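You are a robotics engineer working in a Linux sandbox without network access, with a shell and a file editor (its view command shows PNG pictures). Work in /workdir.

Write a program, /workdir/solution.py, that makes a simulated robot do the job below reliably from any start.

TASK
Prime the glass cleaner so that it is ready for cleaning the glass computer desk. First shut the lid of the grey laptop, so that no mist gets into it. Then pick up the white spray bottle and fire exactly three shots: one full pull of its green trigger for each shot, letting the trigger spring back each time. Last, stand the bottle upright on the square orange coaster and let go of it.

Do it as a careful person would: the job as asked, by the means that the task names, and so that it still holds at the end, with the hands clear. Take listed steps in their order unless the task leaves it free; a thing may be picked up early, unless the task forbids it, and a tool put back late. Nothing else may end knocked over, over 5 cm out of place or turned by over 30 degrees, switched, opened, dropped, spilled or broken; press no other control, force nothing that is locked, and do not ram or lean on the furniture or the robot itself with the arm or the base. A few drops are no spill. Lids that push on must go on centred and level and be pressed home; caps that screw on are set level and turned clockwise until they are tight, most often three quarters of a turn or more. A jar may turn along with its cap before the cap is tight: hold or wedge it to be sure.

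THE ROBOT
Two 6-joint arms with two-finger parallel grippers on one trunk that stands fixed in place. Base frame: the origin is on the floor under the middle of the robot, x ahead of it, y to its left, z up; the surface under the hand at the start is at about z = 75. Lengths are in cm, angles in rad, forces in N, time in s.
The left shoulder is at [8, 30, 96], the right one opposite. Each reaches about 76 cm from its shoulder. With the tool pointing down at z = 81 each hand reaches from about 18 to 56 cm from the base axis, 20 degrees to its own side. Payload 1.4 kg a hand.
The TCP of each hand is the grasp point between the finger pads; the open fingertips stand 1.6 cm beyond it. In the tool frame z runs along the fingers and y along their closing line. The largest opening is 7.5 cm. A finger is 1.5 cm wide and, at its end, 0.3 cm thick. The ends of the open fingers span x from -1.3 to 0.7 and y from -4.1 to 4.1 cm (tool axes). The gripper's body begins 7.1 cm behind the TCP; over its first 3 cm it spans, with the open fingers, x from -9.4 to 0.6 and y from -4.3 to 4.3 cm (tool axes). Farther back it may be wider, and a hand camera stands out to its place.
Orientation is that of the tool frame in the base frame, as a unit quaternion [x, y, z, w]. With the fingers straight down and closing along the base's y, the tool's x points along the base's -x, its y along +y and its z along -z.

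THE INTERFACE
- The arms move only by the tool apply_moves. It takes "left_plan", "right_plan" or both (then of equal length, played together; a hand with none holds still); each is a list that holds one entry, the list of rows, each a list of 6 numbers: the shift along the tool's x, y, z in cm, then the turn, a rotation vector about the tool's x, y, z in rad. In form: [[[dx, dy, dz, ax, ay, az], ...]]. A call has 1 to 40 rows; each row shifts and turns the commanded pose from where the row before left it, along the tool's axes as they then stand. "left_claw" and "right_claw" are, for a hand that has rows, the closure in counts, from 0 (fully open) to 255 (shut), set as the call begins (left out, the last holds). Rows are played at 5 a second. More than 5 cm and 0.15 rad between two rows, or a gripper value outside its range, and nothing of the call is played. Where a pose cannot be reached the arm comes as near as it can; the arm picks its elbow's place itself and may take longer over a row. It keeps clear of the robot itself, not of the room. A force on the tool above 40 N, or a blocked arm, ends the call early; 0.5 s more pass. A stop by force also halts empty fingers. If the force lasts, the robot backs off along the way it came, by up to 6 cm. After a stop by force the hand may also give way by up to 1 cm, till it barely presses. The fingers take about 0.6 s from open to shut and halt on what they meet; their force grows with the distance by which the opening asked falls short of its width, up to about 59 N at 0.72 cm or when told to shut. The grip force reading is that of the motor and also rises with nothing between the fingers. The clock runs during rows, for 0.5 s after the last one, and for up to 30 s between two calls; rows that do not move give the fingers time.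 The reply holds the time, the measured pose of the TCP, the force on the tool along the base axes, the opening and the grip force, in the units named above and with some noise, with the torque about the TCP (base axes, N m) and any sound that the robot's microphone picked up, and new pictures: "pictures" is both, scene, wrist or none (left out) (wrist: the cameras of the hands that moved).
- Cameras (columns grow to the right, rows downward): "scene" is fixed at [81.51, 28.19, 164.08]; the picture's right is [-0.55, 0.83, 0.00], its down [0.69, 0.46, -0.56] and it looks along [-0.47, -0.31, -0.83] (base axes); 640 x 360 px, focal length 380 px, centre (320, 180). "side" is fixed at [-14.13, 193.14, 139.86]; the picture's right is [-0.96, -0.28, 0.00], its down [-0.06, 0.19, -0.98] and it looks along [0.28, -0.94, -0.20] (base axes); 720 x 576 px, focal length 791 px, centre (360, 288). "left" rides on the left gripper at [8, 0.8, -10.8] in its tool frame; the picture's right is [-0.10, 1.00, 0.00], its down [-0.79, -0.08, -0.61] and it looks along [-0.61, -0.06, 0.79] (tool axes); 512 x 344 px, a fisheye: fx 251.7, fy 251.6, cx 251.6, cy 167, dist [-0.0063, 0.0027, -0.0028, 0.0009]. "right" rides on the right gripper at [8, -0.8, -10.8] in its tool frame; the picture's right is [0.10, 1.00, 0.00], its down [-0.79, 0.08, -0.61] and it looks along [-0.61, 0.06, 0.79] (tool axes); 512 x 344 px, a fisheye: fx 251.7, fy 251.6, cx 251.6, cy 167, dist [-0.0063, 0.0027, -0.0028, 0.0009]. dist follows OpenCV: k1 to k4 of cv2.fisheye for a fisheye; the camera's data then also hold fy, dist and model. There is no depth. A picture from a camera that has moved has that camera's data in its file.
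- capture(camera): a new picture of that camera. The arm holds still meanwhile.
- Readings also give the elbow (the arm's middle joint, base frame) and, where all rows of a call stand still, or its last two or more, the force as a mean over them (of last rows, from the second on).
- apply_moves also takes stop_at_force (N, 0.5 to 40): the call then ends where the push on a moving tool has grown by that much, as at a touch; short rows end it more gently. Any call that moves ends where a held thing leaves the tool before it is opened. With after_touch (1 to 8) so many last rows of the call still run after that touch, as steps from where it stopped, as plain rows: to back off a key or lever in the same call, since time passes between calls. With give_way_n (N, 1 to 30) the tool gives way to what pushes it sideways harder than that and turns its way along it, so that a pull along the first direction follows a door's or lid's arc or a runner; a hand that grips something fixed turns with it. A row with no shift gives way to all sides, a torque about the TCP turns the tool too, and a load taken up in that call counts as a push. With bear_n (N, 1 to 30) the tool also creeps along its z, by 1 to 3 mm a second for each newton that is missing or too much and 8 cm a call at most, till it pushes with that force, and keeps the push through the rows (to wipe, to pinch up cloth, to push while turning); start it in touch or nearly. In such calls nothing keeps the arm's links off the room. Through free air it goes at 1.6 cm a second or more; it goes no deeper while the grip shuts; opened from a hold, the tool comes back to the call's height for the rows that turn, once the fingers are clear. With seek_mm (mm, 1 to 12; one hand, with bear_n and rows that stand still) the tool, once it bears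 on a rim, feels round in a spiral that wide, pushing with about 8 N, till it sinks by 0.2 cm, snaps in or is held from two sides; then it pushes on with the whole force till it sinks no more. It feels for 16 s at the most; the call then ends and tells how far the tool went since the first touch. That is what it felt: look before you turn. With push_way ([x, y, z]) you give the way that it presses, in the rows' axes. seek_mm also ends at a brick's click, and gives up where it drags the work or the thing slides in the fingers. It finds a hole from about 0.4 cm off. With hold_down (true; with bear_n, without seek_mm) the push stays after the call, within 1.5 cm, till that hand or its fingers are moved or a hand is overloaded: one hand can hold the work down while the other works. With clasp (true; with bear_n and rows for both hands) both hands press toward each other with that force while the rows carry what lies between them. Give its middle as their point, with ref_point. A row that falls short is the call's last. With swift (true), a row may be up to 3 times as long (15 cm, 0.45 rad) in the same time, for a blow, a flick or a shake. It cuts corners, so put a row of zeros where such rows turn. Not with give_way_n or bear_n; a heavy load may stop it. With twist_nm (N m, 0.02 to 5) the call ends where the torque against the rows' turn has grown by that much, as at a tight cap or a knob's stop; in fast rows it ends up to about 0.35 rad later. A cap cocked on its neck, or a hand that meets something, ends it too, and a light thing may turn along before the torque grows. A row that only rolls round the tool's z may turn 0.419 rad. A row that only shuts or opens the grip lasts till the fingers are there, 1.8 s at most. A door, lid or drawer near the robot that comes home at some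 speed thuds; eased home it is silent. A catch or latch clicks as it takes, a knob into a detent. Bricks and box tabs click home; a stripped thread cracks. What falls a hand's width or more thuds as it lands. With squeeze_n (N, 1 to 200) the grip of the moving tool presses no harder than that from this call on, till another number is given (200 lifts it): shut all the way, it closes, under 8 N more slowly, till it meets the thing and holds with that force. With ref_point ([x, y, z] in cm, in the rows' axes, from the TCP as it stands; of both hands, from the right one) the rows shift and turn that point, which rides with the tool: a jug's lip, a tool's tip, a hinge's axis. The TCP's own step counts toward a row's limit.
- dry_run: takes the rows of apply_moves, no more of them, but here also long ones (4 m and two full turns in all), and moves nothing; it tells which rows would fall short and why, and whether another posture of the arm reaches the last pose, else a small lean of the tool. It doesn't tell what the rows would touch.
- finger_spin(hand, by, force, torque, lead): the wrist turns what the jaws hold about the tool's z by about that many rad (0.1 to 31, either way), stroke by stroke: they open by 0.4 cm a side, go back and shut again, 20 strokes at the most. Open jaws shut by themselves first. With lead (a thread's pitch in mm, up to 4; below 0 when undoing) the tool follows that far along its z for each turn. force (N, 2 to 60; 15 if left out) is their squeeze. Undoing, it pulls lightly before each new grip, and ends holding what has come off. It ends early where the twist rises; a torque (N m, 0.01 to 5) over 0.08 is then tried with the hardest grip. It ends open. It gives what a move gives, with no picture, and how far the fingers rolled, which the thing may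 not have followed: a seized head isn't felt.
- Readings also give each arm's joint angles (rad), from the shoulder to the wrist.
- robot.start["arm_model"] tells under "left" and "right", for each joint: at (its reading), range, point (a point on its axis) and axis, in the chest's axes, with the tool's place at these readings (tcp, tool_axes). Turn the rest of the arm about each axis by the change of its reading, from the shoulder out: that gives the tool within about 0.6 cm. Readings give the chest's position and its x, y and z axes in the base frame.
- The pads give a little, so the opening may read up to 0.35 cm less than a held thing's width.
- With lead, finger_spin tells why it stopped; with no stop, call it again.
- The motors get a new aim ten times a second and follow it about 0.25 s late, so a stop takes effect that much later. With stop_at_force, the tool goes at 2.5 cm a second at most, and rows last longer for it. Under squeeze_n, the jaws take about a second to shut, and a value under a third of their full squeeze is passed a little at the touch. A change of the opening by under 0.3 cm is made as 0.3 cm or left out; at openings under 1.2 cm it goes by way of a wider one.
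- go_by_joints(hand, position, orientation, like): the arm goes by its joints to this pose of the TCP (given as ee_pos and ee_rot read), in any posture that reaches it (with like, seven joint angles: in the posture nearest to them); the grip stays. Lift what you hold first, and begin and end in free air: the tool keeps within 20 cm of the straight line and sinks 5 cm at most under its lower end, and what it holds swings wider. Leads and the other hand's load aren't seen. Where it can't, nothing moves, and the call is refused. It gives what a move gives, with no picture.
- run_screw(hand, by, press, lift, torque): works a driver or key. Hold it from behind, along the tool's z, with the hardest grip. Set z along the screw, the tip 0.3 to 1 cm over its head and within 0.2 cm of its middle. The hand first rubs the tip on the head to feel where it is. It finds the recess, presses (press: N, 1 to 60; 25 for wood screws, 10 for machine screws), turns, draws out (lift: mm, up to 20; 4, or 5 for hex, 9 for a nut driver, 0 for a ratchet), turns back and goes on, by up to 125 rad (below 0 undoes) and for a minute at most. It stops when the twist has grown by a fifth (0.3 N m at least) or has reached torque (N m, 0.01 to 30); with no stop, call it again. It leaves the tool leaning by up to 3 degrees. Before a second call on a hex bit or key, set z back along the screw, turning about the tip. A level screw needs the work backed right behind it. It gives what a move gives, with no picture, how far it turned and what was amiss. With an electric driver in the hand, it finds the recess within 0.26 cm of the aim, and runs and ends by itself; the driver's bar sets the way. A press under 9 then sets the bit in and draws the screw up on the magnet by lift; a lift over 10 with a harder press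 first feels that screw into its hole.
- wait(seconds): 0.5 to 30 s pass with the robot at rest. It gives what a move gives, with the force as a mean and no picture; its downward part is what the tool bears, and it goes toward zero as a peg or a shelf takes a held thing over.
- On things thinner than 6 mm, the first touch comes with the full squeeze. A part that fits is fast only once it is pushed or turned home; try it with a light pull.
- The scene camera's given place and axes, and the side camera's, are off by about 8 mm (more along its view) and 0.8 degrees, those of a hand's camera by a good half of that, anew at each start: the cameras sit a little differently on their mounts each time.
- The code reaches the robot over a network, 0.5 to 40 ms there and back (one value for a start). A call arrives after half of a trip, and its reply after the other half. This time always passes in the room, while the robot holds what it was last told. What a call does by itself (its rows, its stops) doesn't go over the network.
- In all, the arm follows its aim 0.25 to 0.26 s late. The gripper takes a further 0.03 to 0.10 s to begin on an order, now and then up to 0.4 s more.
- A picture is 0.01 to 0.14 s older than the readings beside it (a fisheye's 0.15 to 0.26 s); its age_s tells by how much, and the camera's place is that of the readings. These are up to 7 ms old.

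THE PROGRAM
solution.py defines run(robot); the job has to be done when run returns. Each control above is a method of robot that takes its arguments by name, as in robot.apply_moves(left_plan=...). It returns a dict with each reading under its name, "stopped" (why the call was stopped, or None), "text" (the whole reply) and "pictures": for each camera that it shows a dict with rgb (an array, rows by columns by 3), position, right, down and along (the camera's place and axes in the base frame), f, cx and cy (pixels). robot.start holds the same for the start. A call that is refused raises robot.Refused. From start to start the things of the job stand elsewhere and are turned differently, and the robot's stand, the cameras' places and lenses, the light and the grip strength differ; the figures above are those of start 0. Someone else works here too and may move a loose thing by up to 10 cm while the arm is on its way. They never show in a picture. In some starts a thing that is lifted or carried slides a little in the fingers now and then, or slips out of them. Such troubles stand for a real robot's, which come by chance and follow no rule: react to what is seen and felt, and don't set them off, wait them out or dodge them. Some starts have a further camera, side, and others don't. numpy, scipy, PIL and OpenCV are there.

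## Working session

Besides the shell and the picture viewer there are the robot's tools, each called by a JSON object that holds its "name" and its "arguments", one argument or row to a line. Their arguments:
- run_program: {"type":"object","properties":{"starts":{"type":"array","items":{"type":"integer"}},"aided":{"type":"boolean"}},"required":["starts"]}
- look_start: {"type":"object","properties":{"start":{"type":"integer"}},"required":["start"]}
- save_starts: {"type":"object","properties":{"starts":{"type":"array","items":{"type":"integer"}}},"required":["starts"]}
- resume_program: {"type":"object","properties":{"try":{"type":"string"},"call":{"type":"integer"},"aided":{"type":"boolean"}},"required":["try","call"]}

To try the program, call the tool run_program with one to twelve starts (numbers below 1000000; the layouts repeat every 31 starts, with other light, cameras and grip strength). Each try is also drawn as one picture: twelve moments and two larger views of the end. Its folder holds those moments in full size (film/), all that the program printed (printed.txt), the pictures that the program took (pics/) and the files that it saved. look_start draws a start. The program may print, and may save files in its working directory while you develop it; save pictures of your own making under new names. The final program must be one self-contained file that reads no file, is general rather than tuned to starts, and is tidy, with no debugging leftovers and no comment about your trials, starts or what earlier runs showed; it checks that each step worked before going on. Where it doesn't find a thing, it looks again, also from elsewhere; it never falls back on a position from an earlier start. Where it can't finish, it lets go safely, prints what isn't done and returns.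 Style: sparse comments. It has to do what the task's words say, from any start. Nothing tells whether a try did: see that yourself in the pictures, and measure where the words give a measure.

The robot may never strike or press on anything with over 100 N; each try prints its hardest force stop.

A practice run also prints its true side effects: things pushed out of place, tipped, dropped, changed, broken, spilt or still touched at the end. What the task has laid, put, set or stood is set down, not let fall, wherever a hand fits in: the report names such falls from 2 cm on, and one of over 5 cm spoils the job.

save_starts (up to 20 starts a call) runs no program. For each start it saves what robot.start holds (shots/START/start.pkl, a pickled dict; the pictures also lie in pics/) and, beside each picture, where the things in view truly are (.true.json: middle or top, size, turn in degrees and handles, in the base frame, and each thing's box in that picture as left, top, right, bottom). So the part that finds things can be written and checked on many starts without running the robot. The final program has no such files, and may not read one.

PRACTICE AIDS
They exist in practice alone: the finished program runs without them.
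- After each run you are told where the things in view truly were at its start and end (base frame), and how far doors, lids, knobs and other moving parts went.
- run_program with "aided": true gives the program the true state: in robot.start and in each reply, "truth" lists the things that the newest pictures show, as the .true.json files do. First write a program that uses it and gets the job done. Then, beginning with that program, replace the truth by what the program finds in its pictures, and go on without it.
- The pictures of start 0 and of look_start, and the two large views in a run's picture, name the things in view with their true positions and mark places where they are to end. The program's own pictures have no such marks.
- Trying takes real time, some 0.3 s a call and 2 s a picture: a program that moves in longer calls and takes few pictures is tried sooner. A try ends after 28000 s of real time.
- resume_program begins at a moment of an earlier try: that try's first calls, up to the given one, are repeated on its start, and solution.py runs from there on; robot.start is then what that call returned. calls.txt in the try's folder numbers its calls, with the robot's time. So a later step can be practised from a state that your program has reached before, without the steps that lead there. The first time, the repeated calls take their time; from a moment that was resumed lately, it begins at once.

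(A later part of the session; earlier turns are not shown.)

{"name": "run_program", "arguments": {
  "starts": [1,4,5,9,14,23],
  "aided": true
}}

```text
start 1: the program ran to its end; ended at 272 s after 136 calls; force stops 0; side effects: none; picture: runs/010_start1/film.png
truly, at the start (base frame, cm): laptop lid middle [69.7, 14.7, 90.0], turned to 60.0 degrees (shut 0.0, open 115.0); spray bottle middle [39.0, -4.0, 88.5], turned -61.0 degrees; spray bottle trigger middle [37.2, -0.8, 97.5], turned to -0.0 degrees (shut 0.0, open 20.0); band coaster middle [40.0, 14.8, 75.2], turned 107.0 degrees; keyboard middle [34.0, 24.5, 66.9], turned -89.0 degrees; keyboard tray middle [36.8, 18.0, 65.2], slid to 21.0 (shut 0.0, open 24.0); desk sign middle [58.5, 51.0, 78.1], turned -94.0 degrees; laptop middle [64.0, 14.7, 78.9], turned -90.0 degrees; laptop stand middle [63.0, 14.5, 76.5], turned -90.0 degrees; monitor middle [63.0, -51.0, 96.2], turned -137.0 degrees; computer mouse middle [32.5, -5.5, 67.5], turned -70.0 degrees; note block middle [66.0, -11.0, 77.0], turned -93.0 degrees; mobile phone middle [69.0, -13.0, 79.4], turned -75.0 degrees; computer disc tray middle [76.5, 37.5, 95.3], slid to 0.0 (shut 0.0, open 13.5); computer middle [76.5, 47.5, 88.1], turned 0.0 degrees; headphones middle [76.5, 48.0, 104.4], turned -20.0 degrees
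truly, at the end (base frame, cm): laptop lid middle [64.0, 14.7, 80.3], turned to -0.0 degrees (shut 0.0, open 115.0); spray bottle middle [39.7, 15.0, 88.9], turned -111.0 degrees; spray bottle trigger middle [41.0, 18.4, 97.9], turned to -0.0 degrees (shut 0.0, open 20.0); band coaster middle [40.0, 14.8, 75.2], turned 107.0 degrees; monitor middle [63.0, -51.0, 96.2], turned -137.0 degrees; monitor power button middle [43.5, -66.8, 84.6], slid to -0.0 (shut 0.0, open 0.2)
truly, parts that move: laptop lid turns from 0 (shut) to 115 (open) degrees: 60 at the start, -0 to 60 on the way, -0 at the end; spray bottle trigger turns from 0 (shut) to 20 (open) degrees: -0 at the start, -0 to 20 on the way, -0 at the end; keyboard tray slides from 0 (shut) to 240 (open) mm: 210 at the start, 210 to 210 on the way, 210 at the end; computer disc tray slides from 0 (shut) to 135 (open) mm: 0 at the start, 0 to 0 on the way, 0 at the end; monitor power button slides from 0 (shut) to 2 (open) mm: -0 at the start, -0 to -0 on the way, -0 at the end; computer power button slides from 0 (shut) to 2 (open) mm: -0 at the start, -0 to -0 on the way, -0 at the end
   # 14 ['heard: thud'] None []
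   # 99 [] stopped in row 8 (right hand): the arm was blocked; the commanded pose is now the measured one []
Setback: the right arm stopped early (stopped in row 8 (right hand): the arm was blocked; the commanded pose is now the measured one).
Done.

start 4: the program ran to its end; ended at 311 s after 158 calls; force stops 0; side effects: none; picture: runs/010_start4/film.png
truly, at the start (base frame, cm): laptop lid middle [64.7, 14.7, 90.0], turned to 60.0 degrees (shut 0.0, open 115.0); spray bottle middle [36.7, -17.6, 88.5], turned -5.0 degrees; spray bottle trigger middle [33.0, -17.3, 97.5], turned to -0.0 degrees (shut 0.0, open 20.0); band coaster middle [36.5, 4.0, 75.2], turned -82.0 degrees; keyboard middle [29.0, 24.5, 66.9], turned -89.0 degrees; laptop middle [59.0, 14.7, 78.9], turned -90.0 degrees; laptop stand middle [58.0, 14.5, 76.5], turned -90.0 degrees; desk sign middle [53.5, 51.0, 78.1], turned -94.0 degrees; keyboard tray middle [31.8, 18.0, 65.2], slid to 21.0 (shut 0.0, open 24.0); monitor middle [58.0, -51.0, 96.2], turned -137.0 degrees; note block middle [61.0, -11.0, 77.0], turned -93.0 degrees; mobile phone middle [64.0, -13.0, 79.4], turned -75.0 degrees; computer mouse middle [27.5, -5.5, 67.5], turned -70.0 degrees; computer middle [71.5, 47.5, 88.1], turned 0.0 degrees; headphones middle [71.5, 48.0, 104.4], turned -20.0 degrees
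truly, at the end (base frame, cm): laptop lid middle [59.1, 14.7, 80.3], turned to -0.0 degrees (shut 0.0, open 115.0); spray bottle middle [36.5, 3.5, 88.9], turned 130.0 degrees; spray bottle trigger middle [38.9, 0.7, 97.9], turned to -0.0 degrees (shut 0.0, open 20.0); band coaster middle [36.5, 4.0, 75.2], turned -82.0 degrees; monitor middle [58.0, -51.0, 96.2], turned -137.0 degrees; monitor power button middle [38.5, -66.8, 84.6], slid to -0.0 (shut 0.0, open 0.2); desk sign middle [53.5, 51.0, 78.1], turned -94.0 degrees; headphones middle [71.5, 48.0, 104.4], turned -20.0 degrees; computer disc tray middle [71.5, 37.5, 95.3], slid to 0.0 (shut 0.0, open 13.5); keyboard middle [29.0, 24.5, 66.9], turned -89.0 degrees
truly, parts that move: laptop lid turns from 0 (shut) to 115 (open) degrees: 60 at the start, -0 to 60 on the way, -0 at the end; spray bottle trigger turns from 0 (shut) to 20 (open) degrees: -0 at the start, -0 to 20 on the way, -0 at the end; keyboard tray slides from 0 (shut) to 240 (open) mm: 210 at the start, 210 to 210 on the way, 210 at the end; looper clear footswitch slides from 0 (shut) to 4 (open) mm: -0 at the start, -0 to -0 on the way, -0 at the end; monitor power button slides from 0 (shut) to 2 (open) mm: -0 at the start, -0 to -0 on the way, -0 at the end; computer disc tray slides from 0 (shut) to 135 (open) mm: 0 at the start, 0 to 0 on the way, 0 at the end; computer power button slides from 0 (shut) to 2 (open) mm: -0 at the start, -0 to -0 on the way, -0 at the end; computer eject button slides from 0 (shut) to 2 (open) mm: -0 at the start, -0 to -0 on the way, -0 at the end
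Setback: the bottle is not where it was.
Setback: the bottle is not where it was.
Done.

start 5: the program ran to its end; ended at 317 s after 190 calls; force stops 0; side effects: none; picture: runs/010_start5/film.png
truly, at the start (base frame, cm): laptop lid middle [69.7, 9.7, 90.0], turned to 60.0 degrees (shut 0.0, open 115.0); spray bottle middle [42.2, -26.3, 88.5], turned -168.0 degrees; spray bottle trigger middle [45.8, -25.6, 97.5], turned to -0.0 degrees (shut 0.0, open 20.0); band coaster middle [39.1, 5.9, 75.2], turned -93.0 degrees; keyboard middle [34.0, 19.5, 66.9], turned -89.0 degrees; desk sign middle [58.5, 46.0, 78.1], turned -94.0 degrees; computer mouse middle [32.5, -10.5, 67.5], turned -70.0 degrees; keyboard tray middle [36.8, 13.0, 65.2], slid to 21.0 (shut 0.0, open 24.0); laptop middle [64.0, 9.7, 78.9], turned -90.0 degrees; laptop stand middle [63.0, 9.5, 76.5], turned -90.0 degrees; computer disc tray middle [76.5, 32.5, 95.3], slid to 0.0 (shut 0.0, open 13.5); computer middle [76.5, 42.5, 88.1], turned 0.0 degrees; note block middle [66.0, -16.0, 77.0], turned -93.0 degrees; headphones middle [76.5, 43.0, 104.4], turned -20.0 degrees; mobile phone middle [69.0, -18.0, 79.4], turned -75.0 degrees; monitor middle [63.0, -56.0, 96.2], turned -137.0 degrees
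truly, at the end (base frame, cm): laptop lid middle [64.0, 9.7, 80.3], turned to -0.0 degrees (shut 0.0, open 115.0); spray bottle middle [39.7, 6.5, 88.9], turned -134.0 degrees; spray bottle trigger middle [42.2, 9.1, 97.9], turned to -0.0 degrees (shut 0.0, open 20.0); band coaster middle [39.1, 5.9, 75.2], turned -93.0 degrees; monitor middle [63.0, -56.0, 96.2], turned -137.0 degrees; monitor power button middle [43.5, -71.8, 84.6], slid to -0.0 (shut 0.0, open 0.2); desk sign middle [58.5, 46.0, 78.1], turned -94.0 degrees
truly, parts that move: laptop lid turns from 0 (shut) to 115 (open) degrees: 60 at the start, -0 to 60 on the way, -0 at the end; spray bottle trigger turns from 0 (shut) to 20 (open) degrees: -0 at the start, -0 to 20 on the way, -0 at the end; keyboard tray slides from 0 (shut) to 240 (open) mm: 210 at the start, 210 to 210 on the way, 210 at the end; computer disc tray slides from 0 (shut) to 135 (open) mm: 0 at the start, 0 to 0 on the way, 0 at the end; looper clear footswitch slides from 0 (shut) to 4 (open) mm: -0 at the start, -0 to -0 on the way, -0 at the end; monitor power button slides from 0 (shut) to 2 (open) mm: -0 at the start, -0 to -0 on the way, -0 at the end
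   # 14 ['heard: thud'] None []
Setback: the bottle is not where it was.
Setback: the bottle is not where it was.
Done.

start 9: the program ran to its end; ended at 163 s after 72 calls; force stops 0; side effects: none; picture: runs/010_start9/film.png
truly, at the start (base frame, cm): laptop lid middle [64.7, 14.7, 90.0], turned to 60.0 degrees (shut 0.0, open 115.0); spray bottle middle [33.8, -8.1, 88.5], turned 85.0 degrees; spray bottle trigger middle [33.5, -11.8, 97.5], turned to -0.0 degrees (shut 0.0, open 20.0); band coaster middle [35.8, 8.9, 75.2], turned -66.0 degrees; keyboard middle [29.0, 24.5, 66.9], turned -89.0 degrees; laptop middle [59.0, 14.7, 78.9], turned -90.0 degrees; laptop stand middle [58.0, 14.5, 76.5], turned -90.0 degrees; desk sign middle [53.5, 51.0, 78.1], turned -94.0 degrees; keyboard tray middle [31.8, 18.0, 65.2], slid to 21.0 (shut 0.0, open 24.0); monitor middle [58.0, -51.0, 96.2], turned -137.0 degrees; note block middle [61.0, -11.0, 77.0], turned -93.0 degrees; mobile phone middle [64.0, -13.0, 79.4], turned -75.0 degrees; computer disc tray middle [71.5, 37.5, 95.3], slid to 0.0 (shut 0.0, open 13.5); computer mouse middle [27.5, -5.5, 67.5], turned -70.0 degrees; computer middle [71.5, 47.5, 88.1], turned 0.0 degrees; computer eject button middle [76.5, 31.7, 92.8], slid to -0.0 (shut 0.0, open 0.2)
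truly, at the end (base frame, cm): laptop lid middle [59.0, 14.7, 80.3], turned to -0.0 degrees (shut 0.0, open 115.0); spray bottle middle [36.1, 8.5, 88.9], turned 170.0 degrees; spray bottle trigger middle [39.7, 7.8, 97.9], turned to -0.0 degrees (shut 0.0, open 20.0); band coaster middle [35.8, 8.9, 75.2], turned -66.0 degrees; monitor middle [58.0, -51.0, 96.2], turned -137.0 degrees; monitor power button middle [38.5, -66.8, 84.6], slid to -0.0 (shut 0.0, open 0.2); desk sign middle [53.5, 51.0, 78.1], turned -94.0 degrees; headphones middle [71.5, 48.0, 104.4], turned -20.0 degrees; computer disc tray middle [71.5, 37.5, 95.3], slid to 0.0 (shut 0.0, open 13.5); keyboard middle [29.0, 24.5, 66.9], turned -89.0 degrees
truly, parts that move: laptop lid turns from 0 (shut) to 115 (open) degrees: 60 at the start, -0 to 60 on the way, -0 at the end; spray bottle trigger turns from 0 (shut) to 20 (open) degrees: -0 at the start, -0 to 20 on the way, -0 at the end; keyboard tray slides from 0 (shut) to 240 (open) mm: 210 at the start, 210 to 210 on the way, 210 at the end; computer disc tray slides from 0 (shut) to 135 (open) mm: 0 at the start, 0 to 0 on the way, 0 at the end; computer eject button slides from 0 (shut) to 2 (open) mm: -0 at the start, -0 to -0 on the way, -0 at the end; monitor power button slides from 0 (shut) to 2 (open) mm: -0 at the start, -0 to -0 on the way, -0 at the end; computer power button slides from 0 (shut) to 2 (open) mm: -0 at the start, -0 to -0 on the way, -0 at the end
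Done.

start 14: the program ran to its end; ended at 153 s after 73 calls; force stops 0; side effects: none; picture: runs/010_start14/film.png
truly, at the start (base frame, cm): laptop lid middle [64.7, 9.7, 90.0], turned to 60.0 degrees (shut 0.0, open 115.0); spray bottle middle [42.2, -23.3, 88.5], turned -176.0 degrees; spray bottle trigger middle [45.9, -23.0, 97.5], turned to -0.0 degrees (shut 0.0, open 20.0); band coaster middle [37.3, -11.1, 75.2], turned 1.0 degrees; desk sign middle [53.5, 46.0, 78.1], turned -94.0 degrees; keyboard middle [29.0, 19.5, 66.9], turned -89.0 degrees; computer mouse middle [27.5, -10.5, 67.5], turned -70.0 degrees; laptop middle [59.0, 9.7, 78.9], turned -90.0 degrees; laptop stand middle [58.0, 9.5, 76.5], turned -90.0 degrees; keyboard tray middle [31.8, 13.0, 65.2], slid to 21.0 (shut 0.0, open 24.0); computer disc tray middle [71.5, 32.5, 95.3], slid to 0.0 (shut 0.0, open 13.5); computer middle [71.5, 42.5, 88.1], turned 0.0 degrees; note block middle [61.0, -16.0, 77.0], turned -93.0 degrees; headphones middle [71.5, 43.0, 104.4], turned -20.0 degrees; mobile phone middle [64.0, -18.0, 79.4], turned -75.0 degrees; computer eject button middle [76.5, 26.7, 92.8], slid to -0.0 (shut 0.0, open 0.2)
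truly, at the end (base frame, cm): laptop lid middle [59.0, 9.7, 80.3], turned to -0.0 degrees (shut 0.0, open 115.0); spray bottle middle [37.8, -11.5, 88.9], turned -149.0 degrees; spray bottle trigger middle [40.9, -9.7, 97.9], turned to -0.0 degrees (shut 0.0, open 20.0); band coaster middle [37.3, -11.1, 75.2], turned 1.0 degrees; monitor middle [58.0, -56.0, 96.2], turned -137.0 degrees; desk sign middle [53.5, 46.0, 78.1], turned -94.0 degrees; monitor power button middle [38.5, -71.8, 84.6], slid to -0.0 (shut 0.0, open 0.2); headphones middle [71.5, 43.0, 104.4], turned -20.0 degrees; computer disc tray middle [71.5, 32.5, 95.3], slid to 0.0 (shut 0.0, open 13.5)
truly, parts that move: laptop lid turns from 0 (shut) to 115 (open) degrees: 60 at the start, -0 to 60 on the way, -0 at the end; spray bottle trigger turns from 0 (shut) to 20 (open) degrees: -0 at the start, -0 to 20 on the way, -0 at the end; keyboard tray slides from 0 (shut) to 240 (open) mm: 210 at the start, 210 to 210 on the way, 210 at the end; computer disc tray slides from 0 (shut) to 135 (open) mm: 0 at the start, 0 to 0 on the way, 0 at the end; computer eject button slides from 0 (shut) to 2 (open) mm: -0 at the start, -0 to -0 on the way, -0 at the end; monitor power button slides from 0 (shut) to 2 (open) mm: -0 at the start, -0 to -0 on the way, -0 at the end; computer power button slides from 0 (shut) to 2 (open) mm: -0 at the start, -0 to -0 on the way, -0 at the end
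Done.

start 23: the program ran to its end; ended at 177 s after 78 calls; force stops 0; side effects: none; picture: runs/010_start23/film.png
truly, at the start (base frame, cm): laptop lid middle [69.7, 14.7, 90.0], turned to 60.0 degrees (shut 0.0, open 115.0); spray bottle middle [46.6, -13.7, 88.5], turned -103.0 degrees; spray bottle trigger middle [47.3, -10.1, 97.5], turned to -0.0 degrees (shut 0.0, open 20.0); band coaster middle [39.7, 15.1, 75.2], turned -108.0 degrees; keyboard middle [34.0, 24.5, 66.9], turned -89.0 degrees; keyboard tray middle [36.8, 18.0, 65.2], slid to 21.0 (shut 0.0, open 24.0); laptop middle [64.0, 14.7, 78.9], turned -90.0 degrees; desk sign middle [58.5, 51.0, 78.1], turned -94.0 degrees; laptop stand middle [63.0, 14.5, 76.5], turned -90.0 degrees; monitor middle [63.0, -51.0, 96.2], turned -137.0 degrees; computer mouse middle [32.5, -5.5, 67.5], turned -70.0 degrees; note block middle [66.0, -11.0, 77.0], turned -93.0 degrees; mobile phone middle [69.0, -13.0, 79.4], turned -75.0 degrees; computer middle [76.5, 47.5, 88.1], turned 0.0 degrees; headphones middle [76.5, 48.0, 104.4], turned -20.0 degrees
truly, at the end (base frame, cm): laptop lid middle [64.0, 14.7, 80.3], turned to -0.0 degrees (shut 0.0, open 115.0); spray bottle middle [39.9, 15.6, 88.9], turned -130.0 degrees; spray bottle trigger middle [42.2, 18.4, 97.9], turned to -0.0 degrees (shut 0.0, open 20.0); band coaster middle [39.7, 15.1, 75.2], turned -108.0 degrees; monitor middle [63.0, -51.0, 96.2], turned -137.0 degrees; monitor power button middle [43.5, -66.8, 84.6], slid to -0.0 (shut 0.0, open 0.2); desk sign middle [58.5, 51.0, 78.1], turned -94.0 degrees
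truly, parts that move: laptop lid turns from 0 (shut) to 115 (open) degrees: 60 at the start, -0 to 60 on the way, -0 at the end; spray bottle trigger turns from 0 (shut) to 20 (open) degrees: -0 at the start, -0 to 20 on the way, -0 at the end; keyboard tray slides from 0 (shut) to 240 (open) mm: 210 at the start, 210 to 210 on the way, 210 at the end; monitor power button slides from 0 (shut) to 2 (open) mm: -0 at the start, -0 to -0 on the way, -0 at the end; computer disc tray slides from 0 (shut) to 135 (open) mm: 0 at the start, 0 to 0 on the way, 0 at the end
   # 18 ['heard: thud'] None []
Done.
```

```bash
cd /workdir && ls && cat build.sh && wc -l src/*.py dev.py && cat src/a_base.py
```

```text
bot0.py
build.sh
cam.py
dev.py
e1.py
e2.py
e3.py
e4.py
ev.py
fits.pkl
kin.py
lv.py
mont.py
mot.py
par.pkl
par2.pkl
pics
runs
shots
solution.py
src
start0
stub.py
summ.py
t1.py
t10.py
t11.py
t12.py
t13.py
t14.py
t15.py
t2.py
t3.py
t4.py
t5.py
t6.py
t7.py
t8.py
t9.py
tv.py
util.py
v
vis0.py
cat src/a_base.py src/b_shapes.py src/d_hand.py src/e_job.py > /tmp/all.py
if [ "$1" = final ]; then grep -v -E '^\s*(note\(|TAG\[0\] =)' /tmp/all.py > solution.py; else cat /tmp/all.py dev.py > solution.py; fi
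python -c "import solution"; wc -l solution.py
  242 src/a_base.py
  274 src/b_shapes.py
  140 src/d_hand.py
  426 src/e_job.py
   37 dev.py
 1119 total
"""Shut the laptop, fire three shots from the spray bottle, and stand it on the coaster.

One hand holds the bottle by its head while the other pinches the trigger against the neck.
Lengths are in cm and angles in rad, in the base frame unless said otherwise.
"""
import copy
import itertools

import cv2
import numpy as np
from scipy.ndimage import map_coordinates
from scipy.optimize import minimize
from scipy.spatial import ConvexHull
from scipy.spatial.transform import Rotation

DESK = 75.0
UP = np.array([0.0, 0.0, 1.0])
DEG = np.pi / 180
norm = np.linalg.norm


class Trouble(Exception):
    """A step did not work out."""


# ---------------------------------------------------------------- geometry

def unit(v):
    return v / (norm(v, axis=-1, keepdims=True) + 1e-12)


def rot(v):
    angle = norm(v)
    x, y, z = unit(np.asarray(v, float))
    k = np.array([[0, -z, y], [z, 0, -x], [-y, x, 0]])
    return np.eye(3) + np.sin(angle) * k + (1 - np.cos(angle)) * k @ k


def rotvec(matrix):
    return Rotation.from_matrix(matrix).as_rotvec()


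def wrap(angle):
    return (angle + np.pi) % (2 * np.pi) - np.pi


def bearing(v):
    return np.arctan2(v[1], v[0])


def polish(worth, x, steps):
    simplex = x + np.vstack([np.zeros(len(x)), np.diag(steps)])
    return minimize(lambda x: -worth(x), x, method="Nelder-Mead",
                    options={"initial_simplex": simplex, "xatol": 0.01, "fatol": 5e-4}).x


class Pose:
    """A place and three axes. `a @ b` is pose b given in the frame of a."""

    def __init__(self, p, axes):
        self.p, self.axes = np.array(p, float), np.array(axes, float)

    def __matmul__(self, other):
        return Pose(self.out(other.p), self.axes @ other.axes)

    def inverse(self):
        return Pose(-self.p @ self.axes, self.axes.T)

    def out(self, points):
        return self.p + np.asarray(points, float) @ self.axes.T

    def into(self, points):
        return (np.asarray(points, float) - self.p) @ self.axes

    def moved(self, shift):
        return Pose(self.p + shift, self.axes)

    def turned(self, turn, about):
        r = rot(turn)
        return Pose(about + r @ (self.p - about), r @ self.axes)

    def back(self, distance):
        return self.moved(-distance * self.axes[:, 2])

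    def span(self, other, lever=30.0):
        return max(norm(self.p - other.p), lever * norm(rotvec(self.axes.T @ other.axes)))

    @property
    def yaw(self):
        return bearing(self.axes[:, 0])

    @property
    def tilt(self):
        return np.arccos(min(1.0, self.axes[2, 2]))


def standing(x, y, yaw, z=DESK):
    return Pose([x, y, z], rot(yaw * UP))


def aimed(p, heading, pitch):
    """The tool at p, pointing along heading and pitched down, with its camera below."""
    return Pose(p, rot(heading * UP) @ rot([0, np.pi / 2 + pitch, 0]))


class Arm:
    JOINTS = [0, 1, 3, 4, 5, 6]

    def __init__(self, start, side):
        model = start["arm_model"][side]
        chest = Pose(start["chest position"], np.array(start["chest axes"]).T)
        self.zero = np.array(model["at"])[self.JOINTS]
        self.low, self.high = np.array(model["range"])[self.JOINTS].T
        self.points = chest.out(model["point"])[self.JOINTS]
        self.axes = unit(np.array(model["axis"])[self.JOINTS] @ chest.axes.T)
        self.tool = chest @ Pose(model["tcp"], np.array(model["tool_axes"]).T)

    def chain(self, q):
        link, points, axes = Pose(np.zeros(3), np.eye(3)), [], []
        for point, axis, turn in zip(self.points, self.axes, q - self.zero):
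            points.append(link.out(point))
            axes.append(link.axes @ axis)
            link = link.turned(axes[-1] * turn, points[-1])
        return link @ self.tool, np.array(points), np.array(axes)

    def pose(self, q):
        return self.chain(q)[0]

    def solve(self, goal, q=None, margin=0.05):
        """Joint angles that reach the pose, or None."""
        q = self.zero if q is None else q
        for _ in range(40):
            tool, points, axes = self.chain(q)
            error = np.r_[goal.p - tool.p, 20 * rotvec(goal.axes @ tool.axes.T)]
            if np.abs(error).max() < 0.01:
                return q
            jac = np.c_[np.cross(axes, tool.p - points), 20 * axes].T
            step = np.linalg.solve(jac.T @ jac + 0.5 * np.eye(6), jac.T @ error)
            step *= min(1.0, 0.4 / np.abs(step).max())
            q, before = np.clip(q + step, self.low + margin, self.high - margin), q
            if np.abs(q - before).max() < 1e-4:
                break
        return None

    def slack(self, *goals):
        """The least room that any joint has at these poses; negative if one is out of reach."""
        room, q = np.inf, None
        for goal in goals:
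            q = self.solve(goal, q)
            if q is None:
                return -1.0
            room = min(room, (q - self.low).min(), (self.high - q).min())
        return room

    def route(self, q, goals):
        """The joint path of straight moves through the poses as far as it goes, and whether that is all the way."""
        path = [q]
        for goal in goals:
            first = self.pose(path[-1])
            turn = rotvec(goal.axes @ first.axes.T)
            for f in np.linspace(0, 1, int(first.span(goal) / 2) + 2)[1:]:
                q = self.solve(Pose(first.p + f * (goal.p - first.p), rot(f * turn) @ first.axes), path[-1], 0.03)
                if q is None:
                    return path, False
                path.append(q)
        return path, True


# ---------------------------------------------------------------- pictures

def sample(image, px):
    px = px.astype(np.float32)
    return cv2.remap(image, px[..., 0], px[..., 1], cv2.INTER_LINEAR, borderMode=cv2.BORDER_REPLICATE)


def blur(image, sigma):
    return cv2.GaussianBlur(image, (0, 0), sigma)


def ridge_index(normal):
    return np.round(np.arctan2(normal[..., 1], normal[..., 0]) / np.pi * 6).astype(int) % 6


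class View:
    """One picture with its lens, its colour maps and its edge maps in six directions."""

    def __init__(self, picture):
        self.colour = blur(np.asarray(picture["rgb"], np.float32)[..., :3], 0.6)
        self.size = np.array(self.colour.shape[1::-1])
        u, _, vt = np.linalg.svd(np.array([picture["right"], picture["down"], picture["along"]]).T)
        self.eye = Pose(picture["position"], u @ vt)
        self.f = np.array([picture["f"], picture.get("fy", picture["f"])], float)
        self.centre = np.array([picture["cx"], picture["cy"]], float) - 0.5
        self.dist = picture["dist"] if picture.get("model") == "fisheye" else None

        r, g, b = np.moveaxis(self.colour, -1, 0)
        cyan = np.minimum(g, (g + b) / 2) - np.maximum(0, b - g)
        hue = (g - b) / np.maximum(r - b, 1)
        self.tints = {"green": np.clip((cyan - r) / (cyan + r + 25) / 0.35, 0, 1),
                      "orange": np.clip((r - b) / (r + b + 25) / 0.35, 0, 1) * np.clip(2.2 - abs(hue - 0.47) / 0.18, 0, 1)}
        log = np.log(self.colour + 25)
        gx, gy = cv2.Sobel(log, -1, 1, 0) / 8, cv2.Sobel(log, -1, 0, 1) / 8
        self.ridges = np.array([np.minimum(1, norm(gx * np.cos(a) + gy * np.sin(a), axis=2) / 0.25)
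                                for a in np.arange(6) * np.pi / 6], np.float32)
        self.bright, self.busy = log.mean(2), blur(self.ridges.max(0), 1.0)
        self.cache = {}

    def seen_from(self, eye):
        view = copy.copy(self)
        view.eye = eye
        return view

    def bend(self, t):
        return t * np.polyval([*self.dist[::-1], 1], t * t)

    def project(self, points):
        q = self.eye.into(points)
        if self.dist is None:
            return q[..., :2] / np.maximum(q[..., 2:], 1e-3) * self.f + self.centre
        r = norm(q[..., :2], axis=-1, keepdims=True) + 1e-9
        return q[..., :2] / r * self.bend(np.minimum(np.arctan2(r, q[..., 2:]), 1.7)) * self.f + self.centre

    def rays(self, px):
        m = (np.asarray(px, float) - self.centre) / self.f
        t = r = norm(m, axis=-1, keepdims=True) + 1e-9
        if self.dist is None:
            t = np.arctan(r)
        else:
            for _ in range(4):
                t = t + r - self.bend(t)
        return np.concatenate([m / r * np.sin(t), np.cos(t)], -1) @ self.eye.axes.T

    def shows(self, px, margin=3):
        return ((px >= margin) & (px <= self.size - 1 - margin)).all(-1)

    def across(self, points, normals):
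        """Pixels of edge points, the edge's normal there, and pixels per cm along it."""
        px = self.project(points)
        step = (self.project(points + 0.05 * normals) - px) / 0.05
        return px, unit(step), norm(step, axis=-1)
```

```bash
cd /workdir && cat src/b_shapes.py
```

```text
# ---------------------------------------------------------------- finding things

def ring(a, b, z, power=2.0, n=20):
    t = np.arange(n) * 2 * np.pi / n
    c, s = np.cos(t), np.sin(t)
    return np.c_[a * np.sign(c) * abs(c) ** (2 / power), b * np.sign(s) * abs(s) ** (2 / power), np.full(n, z)]


def slab(half_width, *profile):
    return np.array([[x, y, z] for x, z in profile for y in (-half_width, half_width)])


def rim(x0, x1, half_width, step):
    """Points round a rectangle, and their outward normals."""
    corners = np.array([[x0, -half_width, 0], [x1, -half_width, 0], [x1, half_width, 0], [x0, half_width, 0]])
    pairs = [(a + f * (b - a), np.cross(unit(b - a), UP)) for a, b in zip(corners, np.roll(corners, -1, 0))
             for f in np.linspace(0.06, 0.94, int(norm(b - a) / step) + 2)]
    return np.array(pairs).transpose(1, 0, 2)


class Shape:
    """Fits a thing's outline to a picture. Edges of kind PLAIN are any edges; the others bound its tint.

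    A subclass gives outline(view, pose, step): visible points, outward normals, kinds and weights.
    """

    PLAIN, TINTED, EXTRA = 1, 2, 3
    PIVOT = np.zeros(3)
    JUDGED, INSET, STEP = (TINTED,), 0.35, 0.6

    def scale(self, view, pose):
        return view.f[0] / norm(pose.out(self.PIVOT) - view.eye.p)

    def slide(self, view, pose, span):
        """Shift the thing across the line of sight to where it matches best."""
        points, normals, kind, weight = self.outline(view, pose, self.STEP)
        px, normal, _ = view.across(points, normals)
        scale = self.scale(view, pose)
        k = max(1, int(scale / 5))
        if (self.TINT, k) not in view.cache:
            small = [cv2.resize(m, None, fx=1 / k, fy=1 / k, interpolation=cv2.INTER_AREA)
                     for m in (view.tints[self.TINT], *view.ridges)]
            small[1:] = [cv2.dilate(m, np.ones((3, 3))) for m in small[1:]]
            view.cache[self.TINT, k] = [np.pad(blur(m, 0.9), 300, constant_values=m.min()) for m in small]
        tint, *ridges = view.cache[self.TINT, k]
        n, inset = int(span * scale / k) + 1, max(1.5 * k, self.INSET * scale)

        def patch(image, at):
            corner = np.round((at + 0.5) / k - 0.5).astype(int) + 300 - n
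            i, j = np.clip(corner, 0, np.array(image.shape[::-1]) - 2 * n - 1)
            return image[j:j + 2 * n + 1, i:i + 2 * n + 1]

        score = np.zeros((2 * n + 1, 2 * n + 1), np.float32)
        for part in self.JUDGED:
            mine = (kind == part) & view.shows(px, -n * k)
            for at, out, w in zip(px[mine], normal[mine], weight[mine] / max(weight[kind == part].sum(), 25)):
                if part == self.PLAIN:
                    score += w * (0.5 * patch(ridges[ridge_index(out)], at) - patch(tint, at - 2 * inset * out))
                else:
                    score += w * np.clip(patch(tint, at - inset * out) - patch(tint, at + inset * out), -0.3, 0.8)
        j, i = np.unravel_index(score.argmax(), score.shape)
        pivot = pose.out(self.PIVOT)
        ray = view.rays(view.project(pivot) + k * np.array([i - n, j - n]))
        return score[j, i], pose.moved(view.eye.p + ray * view.f[0] / scale - pivot)

    def edges_near(self, view, px, normal, kind, reach):
        """How far the best fitting edge lies from each outline pixel, and how well it fits."""
        s = np.arange(-reach - 2, reach + 2.01, 0.5)
        strip = px[:, None] + normal[:, None] * s[:, None]
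        colour, tint = sample(view.colour, strip), sample(view.tints[self.TINT], strip)
        a, b, s = colour[:, 5:-3], colour[:, 3:-5], s[4:-4]
        edge = norm(a - b, axis=2) / (25 + 0.075 * (a + b).sum(2))
        inner, outer = tint[:, :-8], tint[:, 8:]
        tinted = np.clip(0.15 + (inner - outer) / 0.5, 0, 1) * np.minimum(1, edge / 0.25) * np.minimum(1, 0.6 + 0.4 * edge)
        fit = np.where((kind == self.PLAIN)[:, None], np.minimum(1, edge / 0.7) * (1 - inner), tinted)
        fit[:, 1:-1] *= (edge[:, 1:-1] >= edge[:, :-2]) & (edge[:, 1:-1] > edge[:, 2:])
        fit[:, [0, -1]] = 0
        i, k = np.arange(len(px)), (fit * np.exp(-0.75 * (s / reach) ** 2)).argmax(1).clip(1, len(s) - 2)
        before, peak, after = edge[i, k - 1], edge[i, k], edge[i, k + 1]
        offset = s[k] + 0.5 * np.clip(0.5 * (before - after) / np.minimum(before - 2 * peak + after, -1e-6), -1, 1)
        return offset, fit[i, k] * view.shows(px)

    def refine(self, view, guess):
        """Fit all six degrees of freedom; gives a quality from 0 to 1 and the pose."""
        lean = 4 * DEG if view.dist is not None else 2 * DEG
        pose, prior = guess, np.diag(1 / np.array([3, 3, 3, lean, lean, 12 * DEG]) ** 2)
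        widest = min(12, 3 * self.INSET * self.scale(view, pose))
        for reach in np.maximum(2, np.round(widest * np.array([1, 0.75, 0.5, 0.33, 0.25, 0, 0]))):
            points, normals, kind, weight = self.outline(view, pose, max(0.4 * self.STEP, 2 / self.scale(view, pose)))
            if len(points) < 10:
                return 0.0, guess
            px, normal, scale = view.across(points, normals)
            offset, fit = self.edges_near(view, px, normal, kind, reach)
            pivot = pose.out(self.PIVOT)
            jac = np.c_[normals, np.cross(points - pivot, normals)] * scale[:, None]
            drift = np.r_[pivot - guess.out(self.PIVOT), rotvec(pose.axes @ guess.axes.T)]
            trust, x = fit * weight * np.where(kind == self.TINTED, 0.5, 0.2), np.zeros(6)
            for _ in range(6):
                w = trust / (1 + ((offset - jac @ x) / (0.25 * reach + 0.2)) ** 2) ** 2
                x = np.linalg.solve(jac.T @ (jac * w[:, None]) + prior, jac.T @ (w * offset) - prior @ drift)
            pose = pose.turned(x[3:], pivot).moved(x[:3])
        hits = weight * fit / (1 + ((offset - jac @ x) / 1.2) ** 2)
        due = weight * np.where(view.shows(px), 1, 0.3)
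        shares = [hits[kind == part].sum() / max(25, due[kind == part].sum()) for part in self.JUDGED]
        return np.prod(shares) ** (1 / len(shares)), pose

    def best(self, view, seeds, span, tries=4):
        """The best fit that starts from one of the seeds: (quality, pose)."""
        slid = sorted((self.slide(view, seed, span) for seed in seeds), key=lambda hit: -hit[0])
        return max([(0.0, None)] + [self.refine(view, pose) for _, pose in slid[:tries]], key=lambda hit: hit[0])

    def search(self, view, yaws, z=DESK):
        """The best fit anywhere on the desk where the picture has the thing's tint."""
        places = np.array(list(itertools.product(range(26, 65, 6), range(-42, 37, 6), [z])))
        px = view.project(places + self.PIVOT)
        clear = cv2.distanceTransform((blur(view.tints[self.TINT], 1.0) < 0.35).astype(np.uint8), cv2.DIST_L2, 3)
        near = sample(clear, px[None])[0] < 4.5 * view.f[0] / norm(places + self.PIVOT - view.eye.p, axis=1)
        seeds = [standing(x, y, yaw * DEG, z) for x, y, _ in places[near & view.shows(px)] for yaw in yaws]
        return self.best(view, seeds, 4.5, tries=12)


class Bottle(Shape):
    """The bottle's frame has x along the nozzle and z up from its foot."""

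    TINT, JUDGED = "green", (Shape.PLAIN, Shape.TINTED)
    PIVOT = COLLAR = np.array([0.0, 0.0, 22.0])

    def __init__(self):
        body = [ring(4.82, 2.49, 0, 2.86), ring(5.25, 2.9, 0.8, 2.86), ring(5.25, 2.9, 10.3, 2.86),
                ring(4.77, 2.48, 11.6, 2.86), ring(3.72, 2.14, 13.7, 2.44), ring(2.24, 2.03, 16.5),
                ring(1.41, 1.41, 18.2), ring(1.39, 1.39, 20.84)]
        white = [np.vstack(body[:5])] + [np.vstack(body[i:i + 2]) for i in (4, 5, 6)] + [
            slab(1.15, (-1.51, 23.65), (1.37, 23.89), (4.39, 24.84), (4.39, 26.96), (-2.18, 26.64), (-3.08, 26.1)),
            slab(1.15, (-3.99, 23.04), (-3.36, 22.49), (-1.51, 23.65), (-2.58, 26.1), (-3.08, 26.1))]
        green = [np.vstack([ring(1.65, 1.65, z) for z in (20.84, 22.61)]),
                 np.vstack([ring(1.03, 1.03, z, n=12) for z in (22.61, 24.2)]),
                 slab(0.71, (4.3, 25.16), (5.85, 25.16), (5.85, 26.69), (4.3, 26.69)),
                 slab(0.61, (3.16, 24.8), (3.95, 22.09), (4.7, 22.09), (3.91, 24.8)),
                 slab(0.61, (3.95, 22.09), (4.7, 22.09), (4.38, 20.11), (3.82, 20.11))]
        self.kinds = [self.PLAIN] * len(white) + [self.TINTED] * len(green)
        self.faces, edges = [], []
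        for corners in white + green:
            hull = ConvexHull(corners)
            self.faces.append(np.unique(hull.equations.round(6), axis=0))
            normals = hull.equations[:, :3]
            for i, j in np.ndindex(hull.neighbors.shape):
                k, triangle = hull.neighbors[i, j], corners[hull.simplices[i]]
                if k > i and normals[i] @ normals[k] < 0.99999:
                    edges.append([triangle[j - 1], triangle[j - 2], normals[i], normals[k]])
        self.edges = np.array(edges)
        x = np.linspace(-4.89, 4.89, 13)
        y = 2.9 * (1 - abs(x / 5.25) ** 2.86) ** (1 / 2.86)
        label = np.vstack([np.c_[x, y, 0 * x + 1.27], np.c_[x, y, 0 * x + 9.94][::-1]])
        self.seams = np.vstack([np.stack([loop, np.roll(loop, 1, 0)], 1) for loop in (body[-1], label)])

    def cast(self, eye, targets):
        """What the ray to each target meets (the label counts as EXTRA), and how far away."""
        rays = unit(targets - eye)
        depth, kind = np.full(len(rays), 1e6), np.zeros(len(rays), int)
        for faces, part in zip(self.faces, self.kinds):
            slope = rays @ faces[:, :3].T
            t = -(faces[:, :3] @ eye + faces[:, 3]) / np.where(abs(slope) < 1e-9, 1e-9, slope)
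            enter, leave = np.where(slope < 0, t, -np.inf).max(1), np.where(slope >= 0, t, np.inf).min(1)
            hit = (enter > 0) & (enter < leave) & (enter < depth)
            depth[hit], kind[hit] = enter[hit], part
        x, y, z = (eye + rays * depth[:, None]).T
        kind[(kind > 0) & (y > 0) & (abs(x) < 4.89) & (z > 1.27) & (z < 9.94)] = self.EXTRA
        return kind, depth

    def outline(self, view, pose, step):
        eye = pose.into(view.eye.p)
        facing = ((self.edges[:, :1] - eye) * self.edges[:, 2:]).sum(2)
        lines = np.vstack([self.edges[facing.prod(1) < 0, :2], self.seams])
        along = lines[:, 1] - lines[:, 0]
        spacing = step * np.where(lines[:, :, 2].min(1) < 18, 2, 1)
        count = np.maximum(1, np.round(norm(along, axis=1) / spacing)).astype(int)
        i = np.repeat(np.arange(len(lines)), count)
        points = lines[i, 0] + along[i] * np.concatenate([(np.arange(n) + 0.5) / n for n in count])[:, None]
        normals = np.cross(unit(points - eye), along[i])
        weight = np.minimum(1, norm(normals, axis=1) / count[i] / step)
        normals = unit(normals)
        (a, depth_a), (b, depth_b) = (self.cast(eye, points + side * normals) for side in (0.06, -0.06))
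        keep = (a != b) & (np.minimum(depth_a, depth_b) > norm(points - eye, axis=1) - 1.2)
        normals[a > b] *= -1
        return pose.out(points[keep]), normals[keep] @ pose.axes.T, np.maximum(a, b)[keep], weight[keep]

    def track(self, view, guess, span, turns=(0,), ranges=(1,)):
        collar = guess.out(self.COLLAR)
        return self.best(view, [guess.turned(turn * DEG * UP, collar).moved((collar - view.eye.p) * (far - 1))
                                for turn in turns for far in ranges], span)

    def find(self, view):
        quality, pose = self.search(view, range(0, 360, 30))
        if pose is None:
            return quality, pose
        return max((quality, pose), self.track(view, pose, 1.5, (0, 45, -45, 90, -90, 135, -135, 180)), key=lambda hit: hit[0])


class Coaster(Shape):
    """The coaster's top face; the bottle at `cover`, if any, hides a part of it."""

    TINT, THICKNESS = "orange", 0.4

    def __init__(self, bottle, cover=None):
        self.bottle, self.cover = bottle, cover

    def outline(self, view, pose, step):
        points, normals = rim(-4.75, 4.75, 4.75, step)
        points, normals = pose.out(points), normals @ pose.axes.T
        keep = np.ones(len(points), bool)
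        if self.cover is not None:
            eye, targets = self.cover.into(view.eye.p), self.cover.into(points - 0.4 * normals)
            keep = self.bottle.cast(eye, targets)[1] > norm(targets - eye, axis=1)
        return points[keep], normals[keep], np.full(keep.sum(), self.TINTED), np.ones(keep.sum())

    def find(self, view):
        return self.search(view, range(0, 90, 18), DESK + self.THICKNESS)


class Laptop:
    """The open laptop: a dark, even screen and a dark, busy keyboard, both framed in even grey.

    Its frame lies in the middle of the deck, with x toward the hinge.
    """

    DECK, HINGE = DESK + 4.8, np.array([11.3, 0.0, 0.4])
    SCREEN, KEYS, PALM = (-21.5, -0.9, 15.0), (-1.35, 8.3, 13.75), (-11.5, -1.35, 16.0)

    def __init__(self):
        self.parts = []
        for x0, x1, half in (self.SCREEN, self.KEYS, self.PALM):
            points, normals = rim(x0, x1, half, 2.5)
            area = list(itertools.product(np.linspace(x0 + 2, x1 - 2, 4), np.linspace(2 - half, half - 2, 11), [0]))
            self.parts.append((points + normals * np.array([0.5, 1.5, -0.5, -1.5])[:, None, None], np.array(area)))

    def match(self, view, pose, angle, shifts=np.zeros((1, 3))):
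        def seen(image, frame, points):
            return sample(image, view.project(frame.out(points).reshape(-1, 3) + shifts[:, None]))

        def contrast(frame, rims):
            outer, inner = np.split(seen(view.bright, frame, rims), 2, axis=1)
            return np.tanh((outer - inner) / 0.15).mean(1)

        def busy(frame, area):
            return np.tanh(seen(view.busy, frame, area) / 0.2).mean(1)

        lid = pose @ Pose(self.HINGE, rot([0, angle, 0]))
        screen, keys, palm = self.parts
        return (contrast(lid, screen[0]) + contrast(pose, keys[0]) - busy(lid, screen[1]) - busy(pose, palm[1])
                + 0.3 * busy(pose, keys[1])) / 2

    def refine(self, view, guess, angle):
        def posed(x):
            return guess.turned(x[3:6], guess.p).moved(x[:3])

        def worth(x):
            return self.match(view, posed(x), x[6])[0] - 3 * x[3:5] @ x[3:5] - 0.5 * x[5] ** 2

        x = np.r_[np.zeros(6), angle]
        for size in (1.0, 0.4):
            x = polish(worth, x, size * np.array([1, 1, 1, 0.04, 0.04, 0.05, 0.08]))
        return worth(x), posed(x), x[6]

    def find(self, view):
        """(quality, pose, angle of the lid)."""
        shifts = np.array(list(itertools.product(range(48, 83, 2), range(-14, 33, 2), np.arange(-4.5, 5, 1.5))))
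        seeds = []
        for angle in np.array([50, 60, 72, 85]) * DEG:
            score = self.match(view, standing(0, 0, 0, self.DECK), angle, shifts)
            seeds += [(score[i], standing(0, 0, 0, self.DECK).moved(shifts[i]), angle) for i in np.argsort(-score)[:3]]
        seeds.sort(key=lambda seed: -seed[0])
        return max((self.refine(view, pose, angle) for _, pose, angle in seeds[:6]), key=lambda hit: hit[0])
```

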